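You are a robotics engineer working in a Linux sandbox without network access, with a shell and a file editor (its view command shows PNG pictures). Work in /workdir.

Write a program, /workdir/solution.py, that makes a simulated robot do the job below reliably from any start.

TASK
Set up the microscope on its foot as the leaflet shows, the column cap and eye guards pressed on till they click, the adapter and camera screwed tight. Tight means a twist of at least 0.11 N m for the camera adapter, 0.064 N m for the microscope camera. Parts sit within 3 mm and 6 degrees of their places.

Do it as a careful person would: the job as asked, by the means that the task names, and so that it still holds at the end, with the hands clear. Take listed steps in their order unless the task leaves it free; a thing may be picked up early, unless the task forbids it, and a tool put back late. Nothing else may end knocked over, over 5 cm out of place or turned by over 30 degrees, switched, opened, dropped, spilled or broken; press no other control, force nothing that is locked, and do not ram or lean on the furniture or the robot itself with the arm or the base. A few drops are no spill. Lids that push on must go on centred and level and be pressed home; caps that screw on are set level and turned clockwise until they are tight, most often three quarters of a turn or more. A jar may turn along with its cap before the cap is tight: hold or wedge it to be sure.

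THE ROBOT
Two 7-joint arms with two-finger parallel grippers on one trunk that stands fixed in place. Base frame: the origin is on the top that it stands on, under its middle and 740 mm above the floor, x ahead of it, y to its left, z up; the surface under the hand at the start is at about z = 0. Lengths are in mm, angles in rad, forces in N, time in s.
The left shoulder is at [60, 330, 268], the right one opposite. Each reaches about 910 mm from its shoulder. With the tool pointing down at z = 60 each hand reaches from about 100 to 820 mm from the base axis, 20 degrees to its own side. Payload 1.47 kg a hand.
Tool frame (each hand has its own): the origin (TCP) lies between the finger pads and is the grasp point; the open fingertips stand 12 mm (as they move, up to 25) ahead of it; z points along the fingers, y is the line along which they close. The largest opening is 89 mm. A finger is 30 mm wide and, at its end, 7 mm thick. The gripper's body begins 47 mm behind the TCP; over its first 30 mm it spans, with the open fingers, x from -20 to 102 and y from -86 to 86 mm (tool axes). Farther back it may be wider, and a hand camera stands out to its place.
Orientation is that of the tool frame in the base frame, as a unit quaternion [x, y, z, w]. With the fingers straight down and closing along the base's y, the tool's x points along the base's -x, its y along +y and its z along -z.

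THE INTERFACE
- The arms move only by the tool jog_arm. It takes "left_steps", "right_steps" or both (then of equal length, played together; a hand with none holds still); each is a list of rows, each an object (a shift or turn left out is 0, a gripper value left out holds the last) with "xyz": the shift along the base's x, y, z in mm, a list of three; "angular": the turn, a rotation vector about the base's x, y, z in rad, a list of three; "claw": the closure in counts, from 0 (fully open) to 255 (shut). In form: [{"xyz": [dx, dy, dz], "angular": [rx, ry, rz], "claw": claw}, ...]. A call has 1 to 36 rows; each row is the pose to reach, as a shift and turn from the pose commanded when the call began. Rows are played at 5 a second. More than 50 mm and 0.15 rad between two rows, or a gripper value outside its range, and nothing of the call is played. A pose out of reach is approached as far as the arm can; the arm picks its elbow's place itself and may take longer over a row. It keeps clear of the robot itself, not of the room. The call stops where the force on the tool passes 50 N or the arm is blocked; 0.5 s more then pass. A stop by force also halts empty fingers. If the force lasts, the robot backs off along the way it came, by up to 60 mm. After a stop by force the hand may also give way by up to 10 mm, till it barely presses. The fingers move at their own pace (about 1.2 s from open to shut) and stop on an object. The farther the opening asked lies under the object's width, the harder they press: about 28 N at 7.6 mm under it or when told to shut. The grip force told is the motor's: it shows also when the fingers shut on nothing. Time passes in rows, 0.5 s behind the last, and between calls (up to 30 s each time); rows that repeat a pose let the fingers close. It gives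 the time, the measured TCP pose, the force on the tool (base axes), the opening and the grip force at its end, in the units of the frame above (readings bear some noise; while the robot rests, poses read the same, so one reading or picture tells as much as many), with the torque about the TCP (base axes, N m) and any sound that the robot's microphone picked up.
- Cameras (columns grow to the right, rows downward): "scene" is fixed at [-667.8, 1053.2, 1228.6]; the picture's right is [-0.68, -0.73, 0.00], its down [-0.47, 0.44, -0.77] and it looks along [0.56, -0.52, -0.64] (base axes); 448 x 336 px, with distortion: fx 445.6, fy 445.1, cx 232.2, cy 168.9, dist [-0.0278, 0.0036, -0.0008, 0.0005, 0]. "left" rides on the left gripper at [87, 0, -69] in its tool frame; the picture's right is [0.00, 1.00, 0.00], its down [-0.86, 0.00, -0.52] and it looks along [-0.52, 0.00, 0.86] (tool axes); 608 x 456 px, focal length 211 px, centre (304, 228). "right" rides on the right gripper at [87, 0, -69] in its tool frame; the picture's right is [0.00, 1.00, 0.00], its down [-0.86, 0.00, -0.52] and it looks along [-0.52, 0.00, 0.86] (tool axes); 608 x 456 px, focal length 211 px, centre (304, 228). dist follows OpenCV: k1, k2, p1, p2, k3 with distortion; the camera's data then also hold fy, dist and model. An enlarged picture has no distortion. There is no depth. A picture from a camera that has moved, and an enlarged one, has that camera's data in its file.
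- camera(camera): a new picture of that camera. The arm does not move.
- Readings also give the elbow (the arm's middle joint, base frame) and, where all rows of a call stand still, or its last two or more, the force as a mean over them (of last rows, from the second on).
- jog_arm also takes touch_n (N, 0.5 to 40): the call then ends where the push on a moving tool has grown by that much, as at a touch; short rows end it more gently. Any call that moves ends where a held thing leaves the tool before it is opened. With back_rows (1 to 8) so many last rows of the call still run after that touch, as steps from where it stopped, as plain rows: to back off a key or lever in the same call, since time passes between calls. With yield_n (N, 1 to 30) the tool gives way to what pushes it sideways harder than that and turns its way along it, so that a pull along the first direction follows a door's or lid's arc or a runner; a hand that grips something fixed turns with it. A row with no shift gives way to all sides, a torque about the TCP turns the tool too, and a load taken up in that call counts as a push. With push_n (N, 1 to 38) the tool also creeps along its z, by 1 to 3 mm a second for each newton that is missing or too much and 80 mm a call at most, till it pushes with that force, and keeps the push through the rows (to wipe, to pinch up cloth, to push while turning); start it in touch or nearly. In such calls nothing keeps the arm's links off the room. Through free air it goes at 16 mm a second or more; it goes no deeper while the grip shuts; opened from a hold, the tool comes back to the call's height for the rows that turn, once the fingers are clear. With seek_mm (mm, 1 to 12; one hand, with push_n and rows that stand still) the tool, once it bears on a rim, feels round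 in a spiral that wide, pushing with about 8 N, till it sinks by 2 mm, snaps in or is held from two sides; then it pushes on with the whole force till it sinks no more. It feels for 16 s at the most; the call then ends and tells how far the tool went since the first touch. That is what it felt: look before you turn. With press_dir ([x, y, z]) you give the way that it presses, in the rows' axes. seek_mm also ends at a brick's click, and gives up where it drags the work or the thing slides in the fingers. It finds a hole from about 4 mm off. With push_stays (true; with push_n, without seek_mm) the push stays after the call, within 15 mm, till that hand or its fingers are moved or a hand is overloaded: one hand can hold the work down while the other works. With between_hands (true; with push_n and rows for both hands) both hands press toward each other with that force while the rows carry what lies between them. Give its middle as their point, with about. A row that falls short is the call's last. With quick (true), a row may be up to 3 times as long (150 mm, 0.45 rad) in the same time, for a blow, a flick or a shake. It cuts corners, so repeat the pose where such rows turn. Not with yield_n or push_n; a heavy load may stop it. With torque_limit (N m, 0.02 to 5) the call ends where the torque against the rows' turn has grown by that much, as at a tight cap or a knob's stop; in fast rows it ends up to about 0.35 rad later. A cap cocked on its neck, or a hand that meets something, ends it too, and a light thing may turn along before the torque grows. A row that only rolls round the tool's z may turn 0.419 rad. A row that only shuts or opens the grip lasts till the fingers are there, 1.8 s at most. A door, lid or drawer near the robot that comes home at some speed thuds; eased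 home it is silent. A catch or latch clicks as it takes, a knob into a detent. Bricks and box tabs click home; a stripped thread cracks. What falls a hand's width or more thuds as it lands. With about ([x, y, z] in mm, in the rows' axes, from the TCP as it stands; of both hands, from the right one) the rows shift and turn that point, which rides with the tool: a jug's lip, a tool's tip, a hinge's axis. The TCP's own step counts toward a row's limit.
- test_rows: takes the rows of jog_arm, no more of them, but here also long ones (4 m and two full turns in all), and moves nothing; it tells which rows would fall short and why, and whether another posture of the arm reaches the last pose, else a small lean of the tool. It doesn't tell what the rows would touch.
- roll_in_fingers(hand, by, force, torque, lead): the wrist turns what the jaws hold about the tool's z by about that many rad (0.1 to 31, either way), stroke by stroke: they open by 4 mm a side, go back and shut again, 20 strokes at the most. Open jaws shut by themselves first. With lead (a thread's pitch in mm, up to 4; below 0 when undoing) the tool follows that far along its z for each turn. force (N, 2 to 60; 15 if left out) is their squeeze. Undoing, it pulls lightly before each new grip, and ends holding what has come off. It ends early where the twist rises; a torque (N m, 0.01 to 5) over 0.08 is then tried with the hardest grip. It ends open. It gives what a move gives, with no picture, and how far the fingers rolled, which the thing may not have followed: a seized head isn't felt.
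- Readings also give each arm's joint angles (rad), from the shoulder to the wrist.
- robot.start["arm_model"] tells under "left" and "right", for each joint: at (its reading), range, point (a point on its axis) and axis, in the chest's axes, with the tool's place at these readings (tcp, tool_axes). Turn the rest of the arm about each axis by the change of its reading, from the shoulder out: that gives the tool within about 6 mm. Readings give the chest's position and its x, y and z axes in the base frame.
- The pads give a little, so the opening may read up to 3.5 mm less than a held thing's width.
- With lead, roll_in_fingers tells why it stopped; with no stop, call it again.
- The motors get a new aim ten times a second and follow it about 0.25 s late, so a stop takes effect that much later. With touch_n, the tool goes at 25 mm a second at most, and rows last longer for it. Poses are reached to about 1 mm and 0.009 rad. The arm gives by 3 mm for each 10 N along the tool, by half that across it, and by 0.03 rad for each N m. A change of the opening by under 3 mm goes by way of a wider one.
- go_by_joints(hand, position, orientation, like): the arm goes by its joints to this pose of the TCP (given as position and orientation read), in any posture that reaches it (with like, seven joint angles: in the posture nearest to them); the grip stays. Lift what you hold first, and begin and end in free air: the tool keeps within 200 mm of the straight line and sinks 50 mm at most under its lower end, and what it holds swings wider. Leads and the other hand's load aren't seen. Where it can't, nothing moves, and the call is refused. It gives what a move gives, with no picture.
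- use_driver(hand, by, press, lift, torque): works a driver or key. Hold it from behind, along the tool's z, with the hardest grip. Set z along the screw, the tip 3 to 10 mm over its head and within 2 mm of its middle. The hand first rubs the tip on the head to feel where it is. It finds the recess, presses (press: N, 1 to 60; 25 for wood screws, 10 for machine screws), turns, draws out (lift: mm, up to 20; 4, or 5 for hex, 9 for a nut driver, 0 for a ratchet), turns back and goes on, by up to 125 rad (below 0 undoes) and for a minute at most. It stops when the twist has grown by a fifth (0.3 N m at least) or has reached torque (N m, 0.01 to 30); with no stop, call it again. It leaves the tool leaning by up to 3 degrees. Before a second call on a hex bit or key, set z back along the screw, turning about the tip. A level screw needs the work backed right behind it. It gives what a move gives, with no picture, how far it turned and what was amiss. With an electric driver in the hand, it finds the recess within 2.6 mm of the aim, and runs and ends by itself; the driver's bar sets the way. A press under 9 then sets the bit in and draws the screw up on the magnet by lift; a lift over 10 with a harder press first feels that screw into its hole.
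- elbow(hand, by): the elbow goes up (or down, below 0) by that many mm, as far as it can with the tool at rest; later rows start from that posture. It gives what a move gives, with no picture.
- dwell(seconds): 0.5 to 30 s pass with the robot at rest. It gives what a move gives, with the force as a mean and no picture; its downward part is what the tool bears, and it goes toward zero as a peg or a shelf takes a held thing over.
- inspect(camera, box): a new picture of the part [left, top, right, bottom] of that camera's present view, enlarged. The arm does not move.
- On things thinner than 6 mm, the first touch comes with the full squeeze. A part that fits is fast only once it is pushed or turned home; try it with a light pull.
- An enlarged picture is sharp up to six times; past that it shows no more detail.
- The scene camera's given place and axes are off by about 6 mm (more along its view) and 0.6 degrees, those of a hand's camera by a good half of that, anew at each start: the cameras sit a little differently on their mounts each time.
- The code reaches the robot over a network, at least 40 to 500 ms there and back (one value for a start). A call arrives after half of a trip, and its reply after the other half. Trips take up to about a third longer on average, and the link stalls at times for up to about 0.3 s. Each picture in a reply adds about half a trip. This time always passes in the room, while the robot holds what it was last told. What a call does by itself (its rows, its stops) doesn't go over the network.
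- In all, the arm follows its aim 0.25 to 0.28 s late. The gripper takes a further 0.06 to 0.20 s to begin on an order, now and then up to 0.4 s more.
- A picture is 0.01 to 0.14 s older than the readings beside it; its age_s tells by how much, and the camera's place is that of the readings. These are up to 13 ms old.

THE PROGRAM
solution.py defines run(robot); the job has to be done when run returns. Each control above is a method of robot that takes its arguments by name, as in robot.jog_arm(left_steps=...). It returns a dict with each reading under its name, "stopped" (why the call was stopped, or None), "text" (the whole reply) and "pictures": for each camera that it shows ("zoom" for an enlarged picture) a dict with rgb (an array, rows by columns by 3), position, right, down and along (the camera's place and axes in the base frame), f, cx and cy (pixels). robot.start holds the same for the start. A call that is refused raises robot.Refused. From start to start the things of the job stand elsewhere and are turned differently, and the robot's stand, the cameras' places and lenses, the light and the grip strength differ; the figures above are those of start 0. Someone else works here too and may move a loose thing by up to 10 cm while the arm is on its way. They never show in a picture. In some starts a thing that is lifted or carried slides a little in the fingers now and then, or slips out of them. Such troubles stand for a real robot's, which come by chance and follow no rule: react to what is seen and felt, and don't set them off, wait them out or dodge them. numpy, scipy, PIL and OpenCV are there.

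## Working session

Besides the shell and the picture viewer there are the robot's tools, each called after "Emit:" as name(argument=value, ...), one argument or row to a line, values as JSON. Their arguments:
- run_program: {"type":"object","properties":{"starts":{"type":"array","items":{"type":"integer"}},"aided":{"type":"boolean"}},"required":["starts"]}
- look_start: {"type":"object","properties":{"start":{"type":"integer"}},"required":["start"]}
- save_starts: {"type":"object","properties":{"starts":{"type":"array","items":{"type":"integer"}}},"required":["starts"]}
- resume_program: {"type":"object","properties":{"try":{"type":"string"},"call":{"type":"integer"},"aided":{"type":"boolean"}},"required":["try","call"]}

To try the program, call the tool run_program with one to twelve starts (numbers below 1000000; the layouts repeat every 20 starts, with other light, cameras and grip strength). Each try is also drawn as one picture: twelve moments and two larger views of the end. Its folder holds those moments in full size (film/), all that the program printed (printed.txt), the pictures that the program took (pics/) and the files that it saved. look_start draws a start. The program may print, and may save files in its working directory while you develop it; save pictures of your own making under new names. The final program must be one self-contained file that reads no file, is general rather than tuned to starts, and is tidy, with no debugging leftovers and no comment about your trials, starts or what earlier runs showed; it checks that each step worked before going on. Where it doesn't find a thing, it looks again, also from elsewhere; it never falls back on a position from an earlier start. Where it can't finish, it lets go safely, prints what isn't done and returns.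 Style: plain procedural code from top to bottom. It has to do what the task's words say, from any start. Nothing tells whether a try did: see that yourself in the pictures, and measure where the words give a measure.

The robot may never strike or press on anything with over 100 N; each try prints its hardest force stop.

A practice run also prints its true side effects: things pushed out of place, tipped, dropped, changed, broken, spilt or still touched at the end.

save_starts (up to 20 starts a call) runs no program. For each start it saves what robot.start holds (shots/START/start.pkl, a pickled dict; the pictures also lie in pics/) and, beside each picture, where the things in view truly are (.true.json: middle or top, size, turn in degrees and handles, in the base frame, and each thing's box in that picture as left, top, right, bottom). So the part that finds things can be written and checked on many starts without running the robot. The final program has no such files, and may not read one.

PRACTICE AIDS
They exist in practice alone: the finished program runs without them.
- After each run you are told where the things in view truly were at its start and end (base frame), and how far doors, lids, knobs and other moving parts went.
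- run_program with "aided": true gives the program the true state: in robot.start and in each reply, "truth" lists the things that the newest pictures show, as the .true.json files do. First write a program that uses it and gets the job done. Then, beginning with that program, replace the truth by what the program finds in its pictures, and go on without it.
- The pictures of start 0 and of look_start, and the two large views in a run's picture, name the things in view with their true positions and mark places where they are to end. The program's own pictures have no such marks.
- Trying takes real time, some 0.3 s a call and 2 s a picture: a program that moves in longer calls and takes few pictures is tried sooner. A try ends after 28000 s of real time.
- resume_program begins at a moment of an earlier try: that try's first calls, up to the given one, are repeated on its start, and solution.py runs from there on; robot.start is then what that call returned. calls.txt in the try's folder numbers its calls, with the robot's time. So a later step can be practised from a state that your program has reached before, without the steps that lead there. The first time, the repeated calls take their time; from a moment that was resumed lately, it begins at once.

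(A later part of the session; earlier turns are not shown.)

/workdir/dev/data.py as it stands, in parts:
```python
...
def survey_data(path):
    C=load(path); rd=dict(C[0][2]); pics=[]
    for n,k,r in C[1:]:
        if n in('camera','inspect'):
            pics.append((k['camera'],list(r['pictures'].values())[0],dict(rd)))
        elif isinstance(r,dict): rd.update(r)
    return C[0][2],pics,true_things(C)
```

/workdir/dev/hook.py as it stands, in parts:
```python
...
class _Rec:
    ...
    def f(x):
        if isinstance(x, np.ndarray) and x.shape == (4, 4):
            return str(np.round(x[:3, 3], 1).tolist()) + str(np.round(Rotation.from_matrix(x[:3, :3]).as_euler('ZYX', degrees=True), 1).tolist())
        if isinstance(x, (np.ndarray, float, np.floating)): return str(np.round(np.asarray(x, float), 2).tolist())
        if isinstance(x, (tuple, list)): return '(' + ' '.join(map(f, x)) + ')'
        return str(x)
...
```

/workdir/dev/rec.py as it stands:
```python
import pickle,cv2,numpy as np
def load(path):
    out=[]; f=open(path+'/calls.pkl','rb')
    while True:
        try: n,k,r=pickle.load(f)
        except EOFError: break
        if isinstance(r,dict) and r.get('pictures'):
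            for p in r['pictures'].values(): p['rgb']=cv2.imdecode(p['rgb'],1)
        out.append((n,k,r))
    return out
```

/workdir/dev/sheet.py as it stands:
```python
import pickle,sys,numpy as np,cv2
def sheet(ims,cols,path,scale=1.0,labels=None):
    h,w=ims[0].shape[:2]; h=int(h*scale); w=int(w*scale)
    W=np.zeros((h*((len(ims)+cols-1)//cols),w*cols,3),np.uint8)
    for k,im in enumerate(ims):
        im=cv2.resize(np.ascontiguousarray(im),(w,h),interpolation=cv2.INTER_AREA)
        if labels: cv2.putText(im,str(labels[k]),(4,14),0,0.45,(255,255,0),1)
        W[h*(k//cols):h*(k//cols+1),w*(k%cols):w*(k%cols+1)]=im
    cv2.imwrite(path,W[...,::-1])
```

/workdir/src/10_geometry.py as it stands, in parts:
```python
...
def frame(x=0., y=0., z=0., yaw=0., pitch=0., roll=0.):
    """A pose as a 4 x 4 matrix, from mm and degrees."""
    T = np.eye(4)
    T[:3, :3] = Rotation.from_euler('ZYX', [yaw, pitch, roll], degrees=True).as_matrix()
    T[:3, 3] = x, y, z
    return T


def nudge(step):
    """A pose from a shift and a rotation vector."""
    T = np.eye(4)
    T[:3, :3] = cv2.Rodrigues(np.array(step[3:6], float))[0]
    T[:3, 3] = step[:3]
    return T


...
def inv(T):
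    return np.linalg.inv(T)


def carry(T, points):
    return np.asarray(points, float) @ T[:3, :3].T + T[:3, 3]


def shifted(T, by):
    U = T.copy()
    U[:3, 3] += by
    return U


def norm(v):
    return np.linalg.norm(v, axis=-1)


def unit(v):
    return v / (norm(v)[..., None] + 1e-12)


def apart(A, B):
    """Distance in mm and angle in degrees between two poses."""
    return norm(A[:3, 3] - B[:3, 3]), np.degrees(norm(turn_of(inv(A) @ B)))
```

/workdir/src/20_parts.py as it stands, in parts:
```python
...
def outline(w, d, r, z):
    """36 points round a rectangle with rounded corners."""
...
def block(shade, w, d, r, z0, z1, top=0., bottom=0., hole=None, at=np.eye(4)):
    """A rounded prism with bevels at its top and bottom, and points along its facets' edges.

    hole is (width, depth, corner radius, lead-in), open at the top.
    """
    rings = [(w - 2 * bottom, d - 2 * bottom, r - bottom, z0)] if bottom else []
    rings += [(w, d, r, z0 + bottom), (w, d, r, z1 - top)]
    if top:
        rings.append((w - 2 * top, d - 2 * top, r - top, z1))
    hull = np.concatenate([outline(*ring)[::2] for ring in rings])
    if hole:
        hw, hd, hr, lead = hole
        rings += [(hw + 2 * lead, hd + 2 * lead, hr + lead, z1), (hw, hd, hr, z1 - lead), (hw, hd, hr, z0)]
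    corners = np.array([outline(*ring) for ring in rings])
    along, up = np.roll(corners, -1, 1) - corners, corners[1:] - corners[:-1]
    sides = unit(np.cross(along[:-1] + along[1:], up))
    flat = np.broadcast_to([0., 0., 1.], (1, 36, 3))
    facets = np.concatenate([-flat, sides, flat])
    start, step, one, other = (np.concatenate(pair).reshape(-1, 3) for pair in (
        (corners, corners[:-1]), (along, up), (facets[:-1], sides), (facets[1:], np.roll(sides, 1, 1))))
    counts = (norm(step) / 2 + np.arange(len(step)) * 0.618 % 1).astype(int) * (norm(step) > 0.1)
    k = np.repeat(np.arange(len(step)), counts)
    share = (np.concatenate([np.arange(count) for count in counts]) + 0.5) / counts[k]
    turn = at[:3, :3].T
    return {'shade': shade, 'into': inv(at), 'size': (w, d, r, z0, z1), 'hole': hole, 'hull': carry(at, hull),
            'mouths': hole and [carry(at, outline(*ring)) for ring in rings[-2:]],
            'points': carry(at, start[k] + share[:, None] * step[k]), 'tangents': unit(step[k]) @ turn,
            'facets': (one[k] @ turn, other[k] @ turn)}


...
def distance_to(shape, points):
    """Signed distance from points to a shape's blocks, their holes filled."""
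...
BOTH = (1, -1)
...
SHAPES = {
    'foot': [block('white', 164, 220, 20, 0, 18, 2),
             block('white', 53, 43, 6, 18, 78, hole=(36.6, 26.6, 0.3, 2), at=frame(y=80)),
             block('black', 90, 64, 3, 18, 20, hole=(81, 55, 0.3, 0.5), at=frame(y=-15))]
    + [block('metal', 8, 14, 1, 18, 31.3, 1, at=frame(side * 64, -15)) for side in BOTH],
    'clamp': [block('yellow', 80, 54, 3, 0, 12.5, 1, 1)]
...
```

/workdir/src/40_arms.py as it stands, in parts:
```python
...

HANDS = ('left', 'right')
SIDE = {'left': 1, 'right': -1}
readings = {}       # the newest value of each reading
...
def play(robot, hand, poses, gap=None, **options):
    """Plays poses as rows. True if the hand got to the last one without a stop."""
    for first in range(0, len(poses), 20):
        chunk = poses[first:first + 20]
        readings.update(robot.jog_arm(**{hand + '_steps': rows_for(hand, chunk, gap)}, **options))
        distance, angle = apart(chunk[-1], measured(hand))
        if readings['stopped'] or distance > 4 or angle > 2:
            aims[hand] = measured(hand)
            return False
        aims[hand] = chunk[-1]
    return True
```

View /workdir/v/o.png

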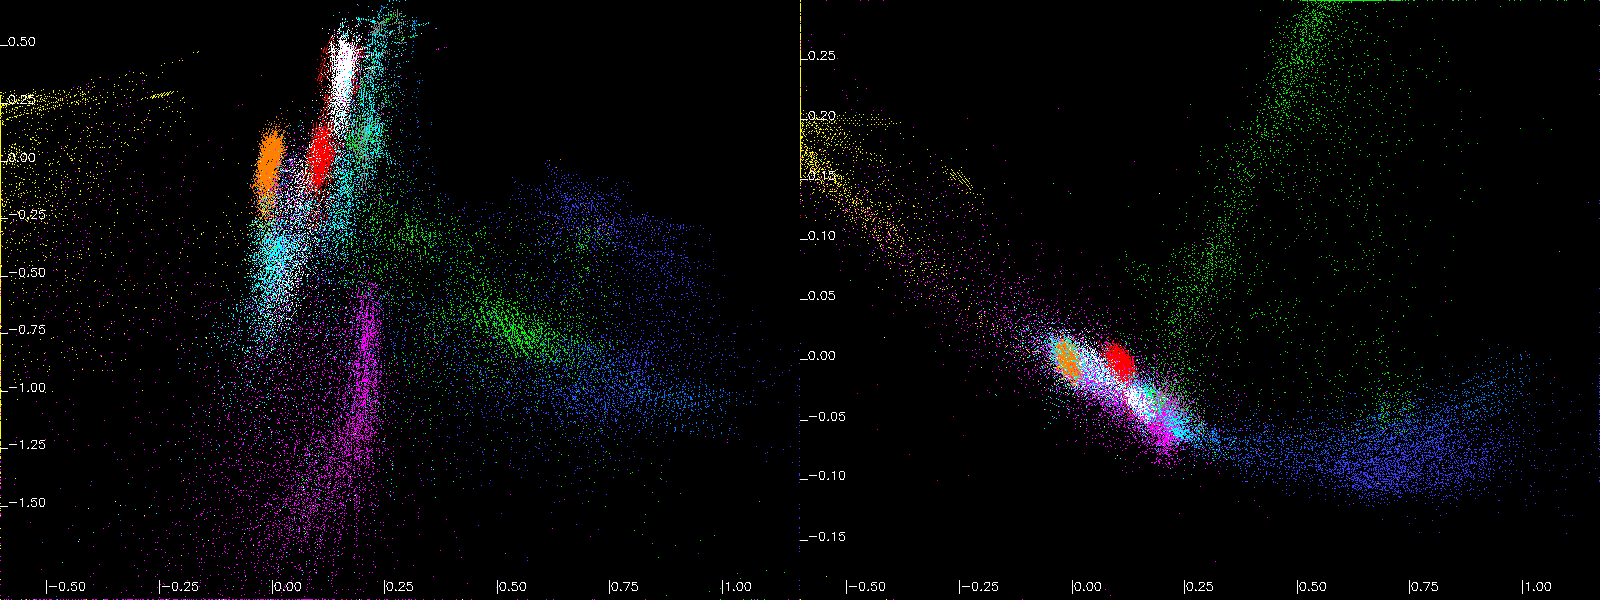

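```bash
cd /workdir && cat > src/30_vision.py <<'E'

# ------------------------------------------------------------------ pictures

MOUNT = frame(87, 0, -69, yaw=90, roll=-31.16)
mounts = {}         # each hand camera's pose in its tool frame
table_tints = {}    # the table's tint in each hand camera
templates = {}      # colour samples of the parts, by kind, rest and direction of view

# Brightness, blueness and greenness, as logarithms relative to the table.
COLOURS = {'table': ((-0.25, 0.35), (-0.06, 0.05), (-0.04, 0.04)),
           'light': ((-0.1, 2), (0.09, 0.35), (-0.12, 0.02)),
           'grey': ((-0.75, 2), (-0.07, 0.35), (-0.12, 0.04)),
           'black': ((-9, -0.55), (-0.4, 0.4), (-0.15, 0.15)),
           'blue': ((-9, 2), (0.38, 9), (-9, 0.04)),
           'green': ((-9, 0.2), (0.12, 9), (0.04, 9)),
           'yellow': ((-0.9, 2), (-9, -0.25), (0.06, 9))}
# The colour that each shade shows on top and on the side.
LOOKS = {'white': ('light', 'grey'), 'metal': ('light', 'grey'), 'shield': ('light', 'grey'),
         'stripe': ('black', 'black'), 'lens': ('blue', 'black')}
SLABS = np.array([[np.cos(k * np.pi / 8), np.sin(k * np.pi / 8), 0] for k in range(8)] + [[0, 0, 1]])


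def finger_tip(gap):
    """How far the fingertips stand ahead of the TCP."""
    return np.sqrt(54.7 ** 2 - (gap / 2 - 9.4) ** 2) - 30


def gripper_shape(gap):
    tip = finger_tip(gap)
    shape = [block('black', 48, 106, 8, -80, -42), block('black', 70, 106, 20, -260, -80),
             block('black', 26, 34, 1, -125, -80, at=frame(-47)), block('black', 38, 34, 1, -125, -62, at=frame(91))]
    for side in BOTH:
        shape += [block('black', 32, 11, 1, tip - 42, tip, at=frame(y=side * (gap / 2 + 5.5))),
                  block('black', 22, 15, 1, tip - 50, tip - 10, at=frame(y=side * (gap / 2 + 9))),
                  block('black', 24, 40, 1, -75, tip - 44, at=frame(y=side * (gap / 4 + 44)))]
    return shape


def view_of(hand, picture, position, gap):
    """A hand camera's picture with the tool's pose at that moment."""
    axes = np.column_stack([picture['right'], picture['down'], picture['along']])
    tool = frame(*position)
    tool[:3, :3] = Rotation.from_matrix(axes).as_matrix() @ MOUNT[:3, :3].T
    return {'hand': hand, 'tool': tool, 'gripper': gripper_shape(gap), 'f': picture['f'],
            'centre': np.array([picture['cx'], picture['cy']]) - 0.5,
            'image': cv2.GaussianBlur(picture['rgb'].astype(np.float32), (0, 0), 0.7)}


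def camera_pose(view):
    return view['tool'] @ mounts[view['hand']]


def project(view, points):
    """Pixels and depths of points in the base frame."""
    local = carry(inv(camera_pose(view)), points)
    depth = np.maximum(local[..., 2], 1)
    return local[..., :2] / depth[..., None] * view['f'] + view['centre'], depth


def rays(view, stride=1):
    """For each pixel, the point 1 mm ahead of the camera that it shows."""
    rows, columns = view['image'].shape[:2]
    pixels = np.stack(np.meshgrid(np.arange(0, columns, stride), np.arange(0, rows, stride)), -1)
    return carry(camera_pose(view), np.insert((pixels - view['centre']) / view['f'], 2, 1, -1))


def span(eye, points, w, d, r, z0, z1):
    """Where rays from the eye to points enter and leave a prism, as shares of their length."""
    half = np.append(np.abs(SLABS[:8, :2]) @ [w / 2 - r, d / 2 - r] + r, (z1 - z0) / 2)
    start = SLABS @ (eye - [0, 0, (z0 + z1) / 2])
    along = (points - eye) @ SLABS.T + 1e-9
    one, other = (-half - start) / along, (half - start) / along
    return np.minimum(one, other).max(-1), np.maximum(one, other).min(-1)


def strikes(shape, eye, points, grow=0.):
    """For each block and each ray from the eye to a point, at what share of the ray they meet."""
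    shares = []
    for solid in shape:
        start, ends = carry(solid['into'], eye), carry(solid['into'], points)
        w, d, r, z0, z1 = solid['size']
        near, far = span(start, ends, w + 2 * grow, d + 2 * grow, r, z0 - grow, z1 + grow)
        if solid['hole']:
            hw, hd, hr, _ = solid['hole']
            enters, leaves = span(start, ends, hw - 2 * grow, hd - 2 * grow, hr - max(grow, 0), z0 - 9, z1 + 9)
            near = np.where(enters <= near, np.maximum(near, leaves), near)
        shares.append(np.where((near < far) & (near > 0), near, np.inf))
    return np.array(shares)


def tints(view):
    red, green, blue = np.moveaxis(np.log(view['image'] + 4), 2, 0)
    return np.stack([(red + green + blue) / 3, blue - red, green - (red + blue) / 2], -1)


def learn_table_tint(hand, views):
    """Takes the commonest tint on the plane just before the robot as the table's."""
    samples = []
    for view in views:
        eye, ahead = camera_pose(view)[:3, 3], rays(view, 4)[:65]
        x = eye[0] + (ahead[..., 0] - eye[0]) * eye[2] / (eye[2] - ahead[..., 2])
        samples.append(tints(view)[::4, ::4][:65][(x > 50) & (x < 450)])
    samples = np.concatenate(samples)
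    counts, edges = np.histogram(samples[:, 1], np.arange(-1, 1, 0.04))
    table_tints[hand] = np.median(samples[np.abs(samples[:, 1] - edges[counts.argmax()] - 0.02) < 0.05], 0)


def colours(view):
    """How well each pixel fits each colour, from 0 to 1; 'open' is where the gripper hides nothing."""
    if 'colours' not in view:
        tint = tints(view) - table_tints[view['hand']].astype(np.float32)
        plain = tint[::4, ::4][(np.abs(tint[::4, ::4]) < [0.5, 0.04, 0.03]).all(-1)]
        if len(plain) > 500:
            tint -= np.percentile(plain, [60, 50, 50], 0).diagonal()
        fits = {}
        for name, ranges in COLOURS.items():
            low, high = np.float32(ranges).T
            fits[name] = np.clip(np.minimum(tint - low, high - tint) / np.float32([0.2, 0.04, 0.03]) + 0.5, 0, 1).prod(-1)
        fits['grey'] *= 1 - 0.8 * fits['table']
        into = inv(view['tool'])
        hidden = np.isfinite(strikes(view['gripper'], mounts[view['hand']][:3, 3], carry(into, rays(view, 6)), 2)).any(0)
        fits['open'] = 1 - cv2.resize(np.float32(hidden), tint.shape[1::-1])
        view['colours'] = fits
    return view['colours']


def sample(plane, pixels, outside=0.):
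    """A picture's values at pixels, which are given as rows by columns by 2."""
    pixels = pixels.astype(np.float32)
    return np.concatenate([cv2.remap(plane, pixels[k:k + 30000], None, cv2.INTER_LINEAR, borderValue=outside)
                           for k in range(0, len(pixels), 30000)])


# ------------------------------------------------------------------ finding parts by their colours

def corners(kind):
    return np.concatenate([solid['hull'] for solid in SHAPES[kind]])


def middle(kind):
    return (corners(kind).min(0) + corners(kind).max(0)) / 2


def radius(kind):
    return norm(corners(kind) - middle(kind)).max()


def template(kind, rest, bearing, slope):
    """Points on and just round a resting part as seen from one direction, with the colour due at each."""
    key = kind, rest.round(2).tobytes(), bearing, slope
    if key not in templates:
        shape, size = SHAPES[kind], radius(kind) + 6
        towards = inv(rest) @ frame(*carry(rest, middle(kind)), yaw=bearing, pitch=slope)
        eye = carry(towards, [0, 0, 350])
        chance = np.random.default_rng(0)
        ends = carry(towards, chance.uniform(-size, size, (2500, 3)) * [1, 1, 0])
        shares = strikes(shape, eye, ends)
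        grown = strikes(shape, eye, ends, 2.5 + size / 12).min(0)
        around_it = np.isfinite(grown) & np.isinf(strikes(shape, eye, ends, 1.5).min(0))
        hit = np.isfinite(shares.min(0))
        points = eye + (ends - eye) * np.where(hit, shares.min(0), np.minimum(grown, 2))[:, None]
        on_top = distance_to(shape, points + rest[2, :3]) - distance_to(shape, points) > 0.6
        looks = np.array([LOOKS.get(solid['shade'], (solid['shade'],) * 2) for solid in shape])
        due = np.array([[list(COLOURS).index(name) for name in look] for look in looks])[shares.argmin(0), 1 - on_top]
        weights = hit / np.sqrt(np.bincount(due[hit], minlength=len(COLOURS))[due] + 5)
        weights = 0.65 * weights / weights.sum() + 0.35 * around_it / around_it.sum()
        order = np.argsort(due * hit, kind='stable')
        picks = order[np.searchsorted(np.cumsum(weights[order]), (np.arange(128) * 0.618 + 0.004) % 1)]
        templates[key] = carry(rest, points[picks]), (due * hit)[picks]
    return templates[key]


def likeness(view, kind, rest, places, samples=128):
    """How well the colours fit a part that rests at each of these places (x, y, yaw), from 0 to 1."""
    fits = colours(view)
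    if kind not in view:
        own = {name for solid in SHAPES[kind] for name in LOOKS.get(solid['shade'], [solid['shade']])}
        surround = np.maximum(fits['table'], 0.75 * (1 - np.max([fits[name] for name in own], 0)))
        planes = np.array([surround] + [fits[name] for name in COLOURS][1:])
        view[kind] = np.pad(planes * fits['open'] + 0.4 * (1 - fits['open']), ((0, 0), (1, 1), (1, 1)), constant_values=0.4)
    planes = view[kind]
    sight = camera_pose(view)[:3, 3] - np.insert(places[:, :2], 2, carry(rest, middle(kind))[2], 1)
    bearings = np.round((np.degrees(np.arctan2(sight[:, 1], sight[:, 0])) - places[:, 2]) / 20).astype(int) % 18
    slopes = np.round(np.degrees(np.arccos(unit(sight)[:, 2])) / 15).astype(int)
    bins, which = np.unique(slopes * 18 + bearings * (slopes > 0), return_inverse=True)
    found = [template(kind, rest, 20 * (k % 18), 15 * (k // 18)) for k in bins]
    points, due = (np.array([entry[k][:samples] for entry in found])[which] for k in (0, 1))
    flat = (points[..., 0] + 1j * points[..., 1]) * np.exp(1j * np.radians(places[:, 2:]))
    pixels, _ = project(view, np.stack([flat.real + places[:, :1], flat.imag + places[:, 1:2], points[..., 2]], -1))
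    u, v = np.moveaxis(np.clip(pixels + 1.5, 0, np.array(planes.shape[:0:-1]) - 1).astype(int), -1, 0)
    return planes[due, v, u].mean(1)


def spot(view, kind, rest, region):
    """The likeliest poses of a resting part within a region (x0, x1, y0, y1), as (likeness, pose)."""
    size = radius(kind)
    pace = 1.5 + size / 14
    centred = shifted(rest, -carry(rest, middle(kind)) * [1, 1, 0])
    cells = np.stack(np.meshgrid(np.arange(*region[:2], pace), np.arange(*region[2:], pace)), -1)
    pixels, depth = project(view, np.insert(cells, 2, carry(rest, middle(kind))[2], -1))
    fits = colours(view)
    busy = cv2.blur(sample((1 - fits['table']) * fits['open'], pixels), (5, 5))
    cells = cells[(busy > 0.4) & (depth < 650)]
    upright = rest[2, 2] > 0.99
    yaws = np.arange(0, 360 / SYMMETRY[kind] if upright else 360, 15)
    places = np.column_stack([np.repeat(cells, len(yaws), 0), np.tile(yaws, len(cells))])
    if not len(places):
        return []
    for samples, keep in ((12, 6000), (48, 600)):
        scores = np.concatenate([likeness(view, kind, centred, places[k:k + 20000], samples)
                                 for k in range(0, len(places), 20000)])
        places = places[np.argsort(-scores)[:keep]]
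    steps = np.array(list(itertools.product((0, -1, 1), repeat=3))) * [pace, pace, 12 * (len(yaws) > 1)]
    places = places[np.argsort(-likeness(view, kind, centred, places))]
    spots = []
    while len(places) and len(spots) < 6:
        best = places[0]
        places = places[norm(places[:, :2] - best[:2]) > 0.6 * size]
        for share in (0.6, 0.4, 0.2):
            scores = likeness(view, kind, centred, best + share * steps)
            best = best + share * steps[scores.argmax()]
        spots.append((scores.max(), frame(best[0], best[1], 0, best[2]) @ centred))
    return sorted(spots, key=lambda entry: -entry[0])

E
cat >> src/20_parts.py <<'E'
# How many turns about its axis leave a part looking the same.
SYMMETRY = {'foot': 1, 'clamp': 2, 'board': 1, 'lamp': 1, 'column': 2, 'sleeve': 2, 'bracket': 1, 'cap': 24,
            'zoom': 2, 'head': 1, 'eyepiece': 24, 'guard': 24, 'adapter': 24, 'camera': 4}

E
cat > dev/s2.py <<'E'
from data import *
import time
print(np.round(MOUNT,3))
for d in sorted(glob.glob('runs/011*'))[:int(sys.argv[1])]:
    st,pics,tr=survey_data(d)
    V=[view_of(h,p,rd[h+'_position'],rd[h+'_finger_gap']) for h,p,rd in pics]
    for h in HANDS:
        mounts[h]=MOUNT; learn_table_tint(h,[v for v in V if v['hand']==h])
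    t=time.time(); out={}
    for kind in SHAPES:
        rest=frame(z=12 if kind=='board' else 0); t1=time.time()
        S=[(s,T,i) for i,v in enumerate(V) for s,T in spot(v,kind,rest,(-100,750,-850,750))]
        out[kind]=S; good=[];bad=[]
        for s,T,i in sorted(S,key=lambda a:-a[0]):
            e=[(norm(carry(T,middle(kind))-carry(U,middle(kind))),apart(T,U)[1]) for k,U in tr if k==kind]
            dist,ang=min(e) if e else (99,0); sy=360/SYMMETRY[kind]; ang=min(ang%sy,sy-ang%sy)
            (good if dist<15 and ang<20 else bad).append('%.2f'%s+('' if dist<15 and ang<20 else '(%d,%d)'%tuple(T[:2,3])))
        print(d[-2:],kind,'%.1fs'%(time.time()-t1),' '.join(good),'|',' '.join(bad[:3]))
    pickle.dump(out,open(d+'/spots.pkl','wb'))
E
python dev/s2.py 2
```

```text
[[  0.     -0.856  -0.517  87.   ]
 [  1.      0.      0.      0.   ]
 [  0.     -0.517   0.856 -69.   ]
 [  0.      0.      0.      1.   ]]
20 foot 7.9s 0.90 0.89 0.88 0.87 | 0.74(299,184) 0.72(301,130) 0.72(613,-150)
20 clamp 8.0s 0.85 0.83 0.81 0.74 | 0.63(403,296) 0.62(418,313) 0.62(387,338)
20 board 15.4s 0.83 0.67 0.65 | 0.61(271,380) 0.58(272,76) 0.58(-53,172)
20 lamp 12.2s 0.88 0.86 0.85 0.83 0.82 0.79 0.79 | 0.84(226,311) 0.79(174,91) 0.79(132,-249)
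20 column 3.7s  | 0.90(383,75) 0.84(290,214) 0.83(450,-61)
20 sleeve 6.9s 0.91 0.91 | 0.90(111,-33) 0.89(377,540) 0.80(115,-18)
20 bracket 7.0s 0.90 0.76 | 0.76(136,160) 0.76(376,730) 0.75(389,674)
20 cap 2.6s 0.96 0.88 0.84 0.81 | 0.92(133,-254) 0.92(128,-252) 0.90(479,432)
20 zoom 6.3s 0.87 0.81 0.79 | 0.78(439,-60) 0.77(409,-27) 0.76(289,96)
20 head 9.4s 0.86 0.79 0.76 0.74 | 0.70(294,207) 0.69(143,190) 0.69(571,260)
20 eyepiece 3.3s 0.92 0.91 0.91 0.89 0.87 0.86 0.80 0.79 0.66 | 0.69(464,-143) 0.69(481,417) 0.68(500,369)
20 guard 2.6s 0.91 0.91 0.88 0.88 0.88 0.87 0.86 0.82 | 0.91(226,309) 0.90(472,-72) 0.88(477,431)
20 adapter 2.6s 0.91 0.89 0.85 0.81 0.65 | 0.72(446,-207) 0.71(226,3) 0.70(225,3)
20 camera 4.1s  | 0.89(382,535) 0.84(117,-32) 0.83(380,537)
22 foot 4.2s 0.89 0.86 0.71 | 0.88(174,-127) 0.76(167,-36) 0.75(0,329)
22 clamp 4.2s 0.88 0.82 0.80 0.70 | 0.63(324,-47) 0.62(338,-47) 0.60(322,-59)
22 board 12.0s 0.82 0.77 0.75 0.65 0.61 | 0.61(-99,-355) 0.61(233,45) 0.61(231,44)
22 lamp 9.2s 0.91 0.86 0.85 0.83 | 0.82(385,98) 0.81(404,-591) 0.81(388,100)
22 column 2.7s 0.81 0.80 0.76 | 0.91(503,-114) 0.86(508,410) 0.86(314,331)
22 sleeve 6.3s 0.91 | 0.92(382,-261) 0.91(379,-244) 0.90(380,-257)
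22 bracket 4.3s 0.78 0.77 | 0.78(329,403) 0.75(236,-203) 0.75(505,405)
22 cap 2.0s 0.87 0.78 | 0.95(385,107) 0.95(409,232) 0.93(411,218)
22 zoom 3.9s 0.87 0.81 | 0.83(396,-451) 0.77(172,-231) 0.73(332,382)
22 head 5.2s 0.76 0.73 | 0.74(405,-446) 0.71(398,-416) 0.70(510,-155)
22 eyepiece 1.7s 0.86 0.82 0.81 0.79 0.79 0.76 0.68 0.67 | 0.70(402,193) 0.69(239,-295) 0.68(383,121)
22 guard 1.6s 0.89 0.88 0.87 0.86 0.85 0.81 0.80 0.78 | 0.89(410,233) 0.87(469,-407) 0.86(470,-430)
22 adapter 1.2s 0.83 0.73 0.71 0.66 | 0.69(397,-332) 0.68(90,-451) 0.68(94,-442)
22 camera 2.3s 0.90 0.89 0.86 0.78 | 0.85(383,-253) 0.82(117,192) 0.81(119,198)
```

```bash
cd /workdir && python - <<'E'
import re
p='src/20_parts.py'; s=open(p).read()
s=s.replace("""    turn = at[:3, :3].T
    return {'shade': shade, 'into': inv(at), 'size': (w, d, r, z0, z1), 'hole': hole, 'hull': carry(at, hull),
            'mouths': hole and [carry(at, outline(*ring)) for ring in rings[-2:]],
            'points': carry(at, start[k] + share[:, None] * step[k]), 'tangents': unit(step[k]) @ turn,
            'facets': (one[k] @ turn, other[k] @ turn)}
""","""    points, turn = start[k] + share[:, None] * step[k], at[:3, :3].T
    ring = np.concatenate([np.arange(len(rings)), np.arange(1, len(rings))]).repeat(36)[k]
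    return {'shade': shade, 'into': inv(at), 'size': (w, d, r, z0, z1), 'hole': hole, 'hull': carry(at, hull),
            'points': carry(at, points), 'tangents': unit(step[k]) @ turn, 'facets': (one[k] @ turn, other[k] @ turn),
            'in hole': (ring == len(rings) - 1) & bool(hole)}
""")
open(p,'w').write(s)
p='src/30_vision.py'; s=open(p).read()
i=s.index("def likeness(")
s=s[:i]+'''def likeness_in(view, kind, rest, places, samples):
    """The summed colour fit and the number of visible samples, for a resting part at each place (x, y, yaw)."""
    fits = colours(view)
    if kind not in view:
        own = np.max([fits[name] for name in own_colours(kind)], 0)
        planes = [np.maximum(fits['table'], 0.75 * (1 - own))] + [fits[name] for name in COLOURS][1:]
        view[kind] = np.pad(np.uint8(255 * fits['open'] * (planes + [own * 0 + 1])), ((0, 0), (1, 1), (1, 1)))
    planes = view[kind]
    sight = camera_pose(view)[:3, 3] - np.insert(places[:, :2], 2, carry(rest, middle(kind))[2], 1)
    bearings = np.round((np.degrees(np.arctan2(sight[:, 1], sight[:, 0])) - places[:, 2]) / 20).astype(int) % 18
    slopes = np.round(np.degrees(np.arccos(unit(sight)[:, 2])) / 15).astype(int)
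    bins, which = np.unique(slopes * 18 + bearings * (slopes > 0), return_inverse=True)
    found = [template(kind, rest, 20 * (k % 18), 15 * (k // 18)) for k in bins]
    points, due = (np.array([entry[k][:samples] for entry in found])[which] for k in (0, 1))
    flat = (points[..., 0] + 1j * points[..., 1]) * np.exp(1j * np.radians(places[:, 2:]))
    pixels, _ = project(view, np.stack([flat.real + places[:, :1], flat.imag + places[:, 1:2], points[..., 2]], -1))
    u, v = np.moveaxis(np.clip(pixels + 1.5, 0, np.array(planes.shape[:0:-1]) - 1).astype(int), -1, 0)
    return planes[due, v, u].mean(1) / 255, planes[-1, v, u].mean(1) / 255


def sharpness(view, points):
    """The weight of a view for points: high when they are near, 0 when they are out of the picture."""
    pixels, depth = project(view, points)
    inside = (np.abs(pixels - [304, 228]) < [340, 260]).all(-1)
    return inside * (depth < 700) * np.minimum(view['f'] / depth, 1) ** 2


def likeness(views, kind, rest, places, samples=128):
    """How well the colours fit a part that rests at each of these places (x, y, yaw), from 0 to 1."""
    total, weight = np.full(len(places), 0.005), np.full(len(places), 0.02)
    for view in views:
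        share = sharpness(view, np.insert(places[:, :2], 2, carry(rest, middle(kind))[2], 1))
        seen = share > 0
        if seen.any():
            fit, visible = likeness_in(view, kind, rest, places[seen], samples)
            total[seen] += share[seen] * fit * visible
            weight[seen] += share[seen] * visible ** 2
    return total / weight


def spot(views, kind, rest, region):
    """The likeliest poses of a resting part within a region (x0, x1, y0, y1), as (likeness, pose)."""
    size = radius(kind)
    pace = 1.5 + size / 14
    rest = shifted(rest, -carry(rest, middle(kind)) * [1, 1, 0])
    cells = np.stack(np.meshgrid(np.arange(*region[:2], pace), np.arange(*region[2:], pace)), -1)
    centres = np.insert(cells, 2, carry(rest, middle(kind))[2], -1)
    total, weight = 0, 0.02
    for view in views:
        fits = colours(view)
        own = np.max([fits[name] for name in own_colours(kind)], 0)
        pixels, share = project(view, centres)[0], sharpness(view, centres)
        total, weight = total + share * sample(own * fits['open'], pixels), weight + share * sample(fits['open'], pixels)
    cells = cells[cv2.blur(total / weight, (7, 7)) > 0.4]
    yaws = np.arange(0, 360 / SYMMETRY[kind] if rest[2, 2] > 0.99 else 360, 15)
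    places = np.column_stack([np.repeat(cells, len(yaws), 0), np.tile(yaws, len(cells))])
    for samples, keep in ((10, 5000), (40, 600), (128, 600)):
        scores = [likeness(views, kind, rest, part, samples) for part in np.array_split(places, len(places) // 20000 + 1)]
        places = places[np.argsort(-np.concatenate(scores))[:keep]]
    steps = np.array(list(itertools.product((0, -1, 1), repeat=3))) * [pace, pace, 12 * (len(yaws) > 1)]
    spots = []
    while len(places) and len(spots) < 8:
        best = places[0]
        places = places[norm(places[:, :2] - best[:2]) > 0.6 * size]
        for share in (0.6, 0.4, 0.2):
            scores = likeness(views, kind, rest, best + share * steps)
            best = best + share * steps[scores.argmax()]
        spots.append((scores.max(), frame(best[0], best[1], 0, best[2]) @ rest))
    return sorted(spots, key=lambda entry: -entry[0])


# ------------------------------------------------------------------ measuring parts by their edges

def visible_edges(view, kind, pose, others):
    """Points and tangents, in the part's frame, of the outlines and creases that a view should show."""
    shape = SHAPES[kind]
    eye = carry(inv(pose), camera_pose(view)[:3, 3])
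    points, tangents, owners, rims = [], [], [], []
    for k, solid in enumerate(shape):
        one, other = solid['facets']
        front = [((eye - solid['points']) * facet).sum(1) > 0 for facet in (one, other)]
        keep = (front[0] != front[1]) | front[0] & ((one * other).sum(1) < 0.85)
        points.append(solid['points'][keep])
        tangents.append(solid['tangents'][keep])
        owners.append(np.where(solid['in hole'][keep], -1, k))
        rims.append((front[0] != front[1])[keep])
    points, tangents, owners, rims = map(np.concatenate, (points, tangents, owners, rims))
    hidden = ((strikes(shape, eye, points, -0.2) < 0.999) & (np.arange(len(shape))[:, None] != owners)).any(0)
    blockers = [(SHAPES[name], place, -0.3) for name, place in others] + [(view['gripper'], view['tool'], 0.5)]
    for blocker, place, grow in blockers:
        into = inv(place) @ pose
        hidden |= (strikes(blocker, carry(into, eye), carry(into, points), grow) < 0.999).any(0)
    hidden |= (np.abs(project(view, carry(pose, points))[0] - [304, 228]) > [298, 222]).any(1)
    return points[~hidden], tangents[~hidden], rims[~hidden]


def nearest_edges(view, pixels, normals, reach):
    """How far along its normal the picture's edge lies from each pixel, and how distinct it is."""
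    steps = np.arange(-int(reach) - 3, int(reach) + 4)
    tangents = normals[:, ::-1] * [-1, 1]
    profile = sum(sample(view['image'], (pixels + side * tangents)[:, None] + normals[:, None] * steps[:, None])
                  for side in (-1.5, 0, 1.5)) / 3
    slope = norm(profile[:, 2:] - profile[:, :-2])
    contrast = (slope / (profile[:, 1:-1].mean(2) + 40))[:, 1:-1]
    peaks = (slope[:, 1:-1] >= slope[:, :-2]) & (slope[:, 1:-1] > slope[:, 2:]) & (contrast > 0.035)
    merit = peaks * np.sqrt(contrast) * np.exp(-1.2 * (steps[2:-2] / reach) ** 2)
    row, k = np.arange(len(pixels)), merit.argmax(1)
    before, at, after = slope[row, k], slope[row, k + 1], slope[row, k + 2]
    offsets = steps[2:-2][k] + np.clip((before - after) / np.minimum(2 * (before - 2 * at + after), -1e-6), -1, 1)
    return offsets, (merit[row, k] > 0) * np.minimum(contrast[row, k] / 0.25, 1)


def fit_edges(views, kind, pose, axes, spread, reach, others=(), calibrate=False):
    """Moves a part's pose till its edges lie on those in the views; gives it and the share of outline found.

    spread is how far the part may be off along and about the given axes, in mm and degrees.
    With calibrate, the places of the cameras on their mounts are fitted too.
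    """
    mount_spread = np.array([3, 3, 3, 0.5, 0.5, 0.5]) * (1 if calibrate else 1e-6)
    spread = np.concatenate([spread, mount_spread, mount_spread]) * np.tile(np.repeat([1, np.pi / 180], 3), 3)
    state, start, mounted, found = np.zeros(18), pose, dict(mounts), []
    for step_reach in np.append(np.geomspace(reach, 0.8, 7), [0.7, 0.6]):
        normal, pull, found = np.diag(spread ** -2.), -state / spread ** 2, []
        for view in views:
            points, tangents, rims = visible_edges(view, kind, pose, others)
            if len(points) < 8:
                continue
            points, camera = carry(pose, points), camera_pose(view)
            pixels, depth = project(view, points)
            normals = unit(project(view, points + 0.1 * tangents @ pose[:3, :3].T)[0] - pixels)[:, ::-1] * [-1, 1]
            scale = view['f'] / np.median(depth)
            offsets, weights = nearest_edges(view, pixels, normals, max(step_reach * scale, 1.5))
            found.append(((np.abs(offsets) < 0.5 + 0.5 * scale) & (weights > 0.2))[rims])
            weights = 0.3 * weights / (1 + (offsets / max(0.4 * step_reach * scale, 0.6)) ** 2) / (0.3 + 0.15 * scale) ** 2
            local = carry(inv(camera), points)
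            rate = np.column_stack([normals, -(normals * local[:, :2]).sum(1) / depth]) * view['f'] / depth[:, None]
            along_axes = rate @ camera[:3, :3].T @ axes[:3, :3]
            jacobian = np.zeros((len(points), 18))
            jacobian[:, :6] = np.hstack([along_axes, np.cross(carry(inv(axes), points) - state[:3], along_axes)])
            first = 6 + 6 * HANDS.index(view['hand'])
            jacobian[:, first:first + 6] = -np.hstack([rate, np.cross(local, rate)])
            normal += jacobian.T @ (jacobian * weights[:, None])
            pull += jacobian.T @ (weights * offsets)
        state += spread * np.linalg.solve(normal * np.outer(spread, spread), pull * spread)
        pose = axes @ nudge(state[:6]) @ inv(axes) @ start
        if calibrate:
            mounts.update({hand: mounted[hand] @ nudge(state[6 + 6 * k:]) for k, hand in enumerate(HANDS)})
    found = np.concatenate(found + [np.zeros(3, bool)])
    return pose, found.mean()


def fit_resting(views, kind, pose, reach, others=(), calibrate=False):
    """Fits a part that can only have slid or turned on the table."""
    axes = frame(*carry(pose, middle(kind)))
    return fit_edges(views, kind, pose, axes, [10, 10, 0.02, 0.01, 0.01, 10], reach, others, calibrate)

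'''
s=s.replace('''def template(''','''def own_colours(kind):
    return {name for solid in SHAPES[kind] for name in LOOKS.get(solid['shade'], [solid['shade']])}


def template(''')
s=s.replace("MOUNT = frame(87","HANDS = ('left', 'right')\nMOUNT = frame(87")
open(p,'w').write(s)
p='src/40_arms.py'; s=open(p).read()
s=s.replace("HANDS = ('left', 'right')\n","").replace("distance > 4 or angle > 2","distance > 8 or angle > 3")
open(p,'w').write(s)
E
cat > dev/s2.py <<'E'
from data import *
import time
REG=(-100,750,-850,750)
for d in sorted(glob.glob('runs/011*'))[int(sys.argv[1]):int(sys.argv[2])]:
    st,pics,tr=survey_data(d)
    V=[view_of(h,p,rd[h+'_position'],rd[h+'_finger_gap']) for h,p,rd in pics]
    for h in HANDS:
        mounts[h]=MOUNT; learn_table_tint(h,[v for v in V if v['hand']==h])
    t=time.time(); out={}
    for kind in SHAPES:
        rest=frame(z=12 if kind=='board' else 0); t1=time.time()
        S=spot(V,kind,rest,REG)
        if kind=='foot':
            print(fit_resting(V,kind,S[0][1],6,calibrate=True)[1],[np.round((inv(MOUNT)@mounts[h])[:3,3],1) for h in HANDS])
        out[kind]=S; o=[]
        for s,T in S[:5]:
            U,sup=fit_resting(V,kind,T,4)
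            e=[(norm(carry(T,middle(kind))-carry(U,middle(kind))),apart(T,U)[1]) for k,U in tr if k==kind]
            dist,ang=min(e) if e else (99,0); sy=360/SYMMETRY[kind]; ang=min(ang%sy,sy-ang%sy)
            o.append('%.2f/%.2f'%(s,sup)+('*' if dist<15 and ang<20 else '(%d,%d)'%tuple(T[:2,3])))
        print(d[-2:],kind,'%.1fs'%(time.time()-t1),' '.join(o))
E
python dev/s2.py 0 2
```

```text
0.8175711982804944 [array([3.9, 2.1, 3.9]), array([-1.2, -4. , -7.1])]
20 foot 14.3s 0.82/0.81* 0.67/0.20(628,8) 0.65/0.10(4,329) 0.63/0.18(622,-243) 0.62/0.16(724,10)
20 clamp 7.4s 0.81/0.76* 0.56/0.27(373,329) 0.56/0.25(408,293) 0.55/0.19(409,319) 0.49/0.16(390,282)
20 board 18.1s 0.70/0.58* 0.53/0.28(260,393) 0.52/0.33(281,394) 0.50/0.15(-45,136) 0.47/0.20(477,657)
20 lamp 14.2s 0.83/0.68* 0.83/0.69* 0.73/0.18(-66,752) 0.73/0.25(-60,-174) 0.73/0.21(-62,151)
20 column 5.1s 0.77/0.29(542,51) 0.75/0.22(469,75) 0.73/0.26(548,749) 0.73/0.16(452,-56) 0.72/0.16(354,681)
20 sleeve 3.3s 0.86/0.59* 0.82/0.40(108,-26) 0.73/0.26(103,-12) 0.67/0.14(336,664) 0.65/0.18(336,750)
20 bracket 12.0s 0.82/0.70* 0.66/0.12(377,726) 0.65/0.12(383,678) 0.64/0.16(562,765) 0.64/0.10(106,-304)
20 cap 2.7s 0.87/0.77* 0.86/0.43(227,309) 0.84/0.45(174,72) 0.82/0.52(133,-256) 0.80/0.41(477,432)
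20 zoom 8.6s 0.79/0.75* 0.67/0.25(562,753) 0.65/0.21(524,250) 0.63/0.16(378,690) 0.62/0.20(435,-51)
20 head 13.8s 0.80/0.68* 0.64/0.21(423,-85) 0.62/0.14(583,753) 0.61/0.11(387,734) 0.58/0.16(96,329)
20 eyepiece 4.5s 0.82/0.62* 0.78/0.60* 0.60/0.19(472,721) 0.58/0.34(233,311) 0.57/0.24(472,665)
20 guard 2.1s 0.85/0.58* 0.84/0.56* 0.76/0.27(227,309) 0.75/0.23(-70,546) 0.75/0.23(-70,577)
20 adapter 3.3s 0.84/0.69* 0.64/0.20(229,5) 0.62/0.13(691,752) 0.60/0.13(635,279) 0.59/0.09(705,745)
20 camera 4.5s 0.82/0.69(112,-23) 0.77/0.39(379,535) 0.68/0.20(99,-13) 0.66/0.13(129,-21) 0.65/0.15(336,659)
0.7483766233766234 [array([-2.2,  0.7,  1.5]), array([-2.6, -2. ,  0.8])]
22 foot 10.4s 0.83/0.74* 0.69/0.20(559,723) 0.68/0.08(0,333) 0.66/0.25(290,616) 0.66/0.08(35,-372)
22 clamp 3.2s 0.79/0.71* 0.56/0.18(326,-49) 0.54/0.06(303,-817) 0.53/0.27(327,-99) 0.52/0.07(165,-816)
22 board 11.7s 0.73/0.53* 0.58/0.12(302,-802) 0.55/0.28(213,44) 0.55/0.23(156,-803) 0.54/0.30(233,45)
22 lamp 9.6s 0.81/0.58* 0.78/0.49* 0.73/0.21(-110,-692) 0.70/0.25(321,-814) 0.70/0.16(430,-812)
22 column 4.1s 0.77/0.20(320,667) 0.76/0.77* 0.76/0.22(501,-112) 0.73/0.29(517,410) 0.71/0.21(759,-695)
22 sleeve 2.7s 0.80/0.46(378,-254) 0.72/0.41* 0.63/0.26(372,-237) 0.62/0.18(287,442) 0.60/0.15(284,416)
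22 bracket 6.2s 0.77/0.60* 0.67/0.10(118,-317) 0.64/0.19(256,-206) 0.64/0.15(236,-194) 0.63/0.21(233,-131)
22 cap 1.5s 0.84/0.35(410,222) 0.83/0.39(387,99) 0.78/0.55(227,-306) 0.77/0.56(399,-599) 0.74/0.28(81,-444)
22 zoom 5.9s 0.81/0.68* 0.63/0.12(97,302) 0.62/0.15(106,-306) 0.61/0.11(338,387) 0.60/0.26(510,-296)
22 head 8.8s 0.72/0.57* 0.60/0.21(509,-144) 0.60/0.14(89,-300) 0.60/0.17(679,736) 0.60/0.15(251,-187)
22 eyepiece 2.0s 0.75/0.57* 0.73/0.55* 0.60/0.08(219,-799) 0.59/0.08(233,-799) 0.58/0.08(250,-799)
22 guard 1.3s 0.82/0.54* 0.81/0.56* 0.75/0.27(412,220) 0.70/0.26(555,-813) 0.70/0.19(502,-812)
22 adapter 2.5s 0.71/0.70* 0.59/0.21(93,-442) 0.58/0.32(681,753) 0.57/0.16(697,749) 0.57/0.16(113,-40)
22 camera 2.1s 0.86/0.80* 0.70/0.25(392,-254) 0.68/0.35(120,193) 0.65/0.25(371,-235) 0.65/0.22(291,422)
```

```bash
cd /workdir && cat > dev/s3.py <<'E'
from data import *
kind=sys.argv[1]; L=[]
for d in sorted(glob.glob('runs/011*'))[:int(sys.argv[2])]:
    st,pics,tr=survey_data(d)
    V=[view_of(h,p,rd[h+'_position'],rd[h+'_finger_gap']) for h,p,rd in pics]
    for h in HANDS:
        mounts[h]=MOUNT; learn_table_tint(h,[v for v in V if v['hand']==h])
    for k,T in tr:
        if k!=kind: continue
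        c=carry(T,middle(k)); W=sorted(V,key=lambda v:-sharpness(v,c))[:3]
        for v in W:
            uv,z=project(v,c); r=int(max(10,radius(k)*1.4*v['f']/z)); f=colours(v)
            lab=sum(f[n][...,None]*np.array(c_) for n,c_ in dict(table=(120,80,0),light=(130,130,130),grey=(120,120,120),black=(120,0,120),blue=(0,0,255),green=(0,255,0),yellow=(255,255,0)).items())
            for im in (v['image'],lab):
                L.append(np.clip(cv2.getRectSubPix(im.astype(np.float32),(2*r,2*r),tuple(map(float,uv))),0,255).astype(np.uint8)); L[-1]=cv2.resize(L[-1],(150,150),interpolation=cv2.INTER_CUBIC)
sheet(L,12,sys.argv[3])
E
python dev/s3.py column 10 v/a.png; python dev/s3.py cap 4 v/b.png; python -c "
import cv2,numpy as np; cv2.imwrite('v/o.png',np.vstack([cv2.imread('v/a.png'),cv2.imread('v/b.png')]))"
```

```text
(no output)
```

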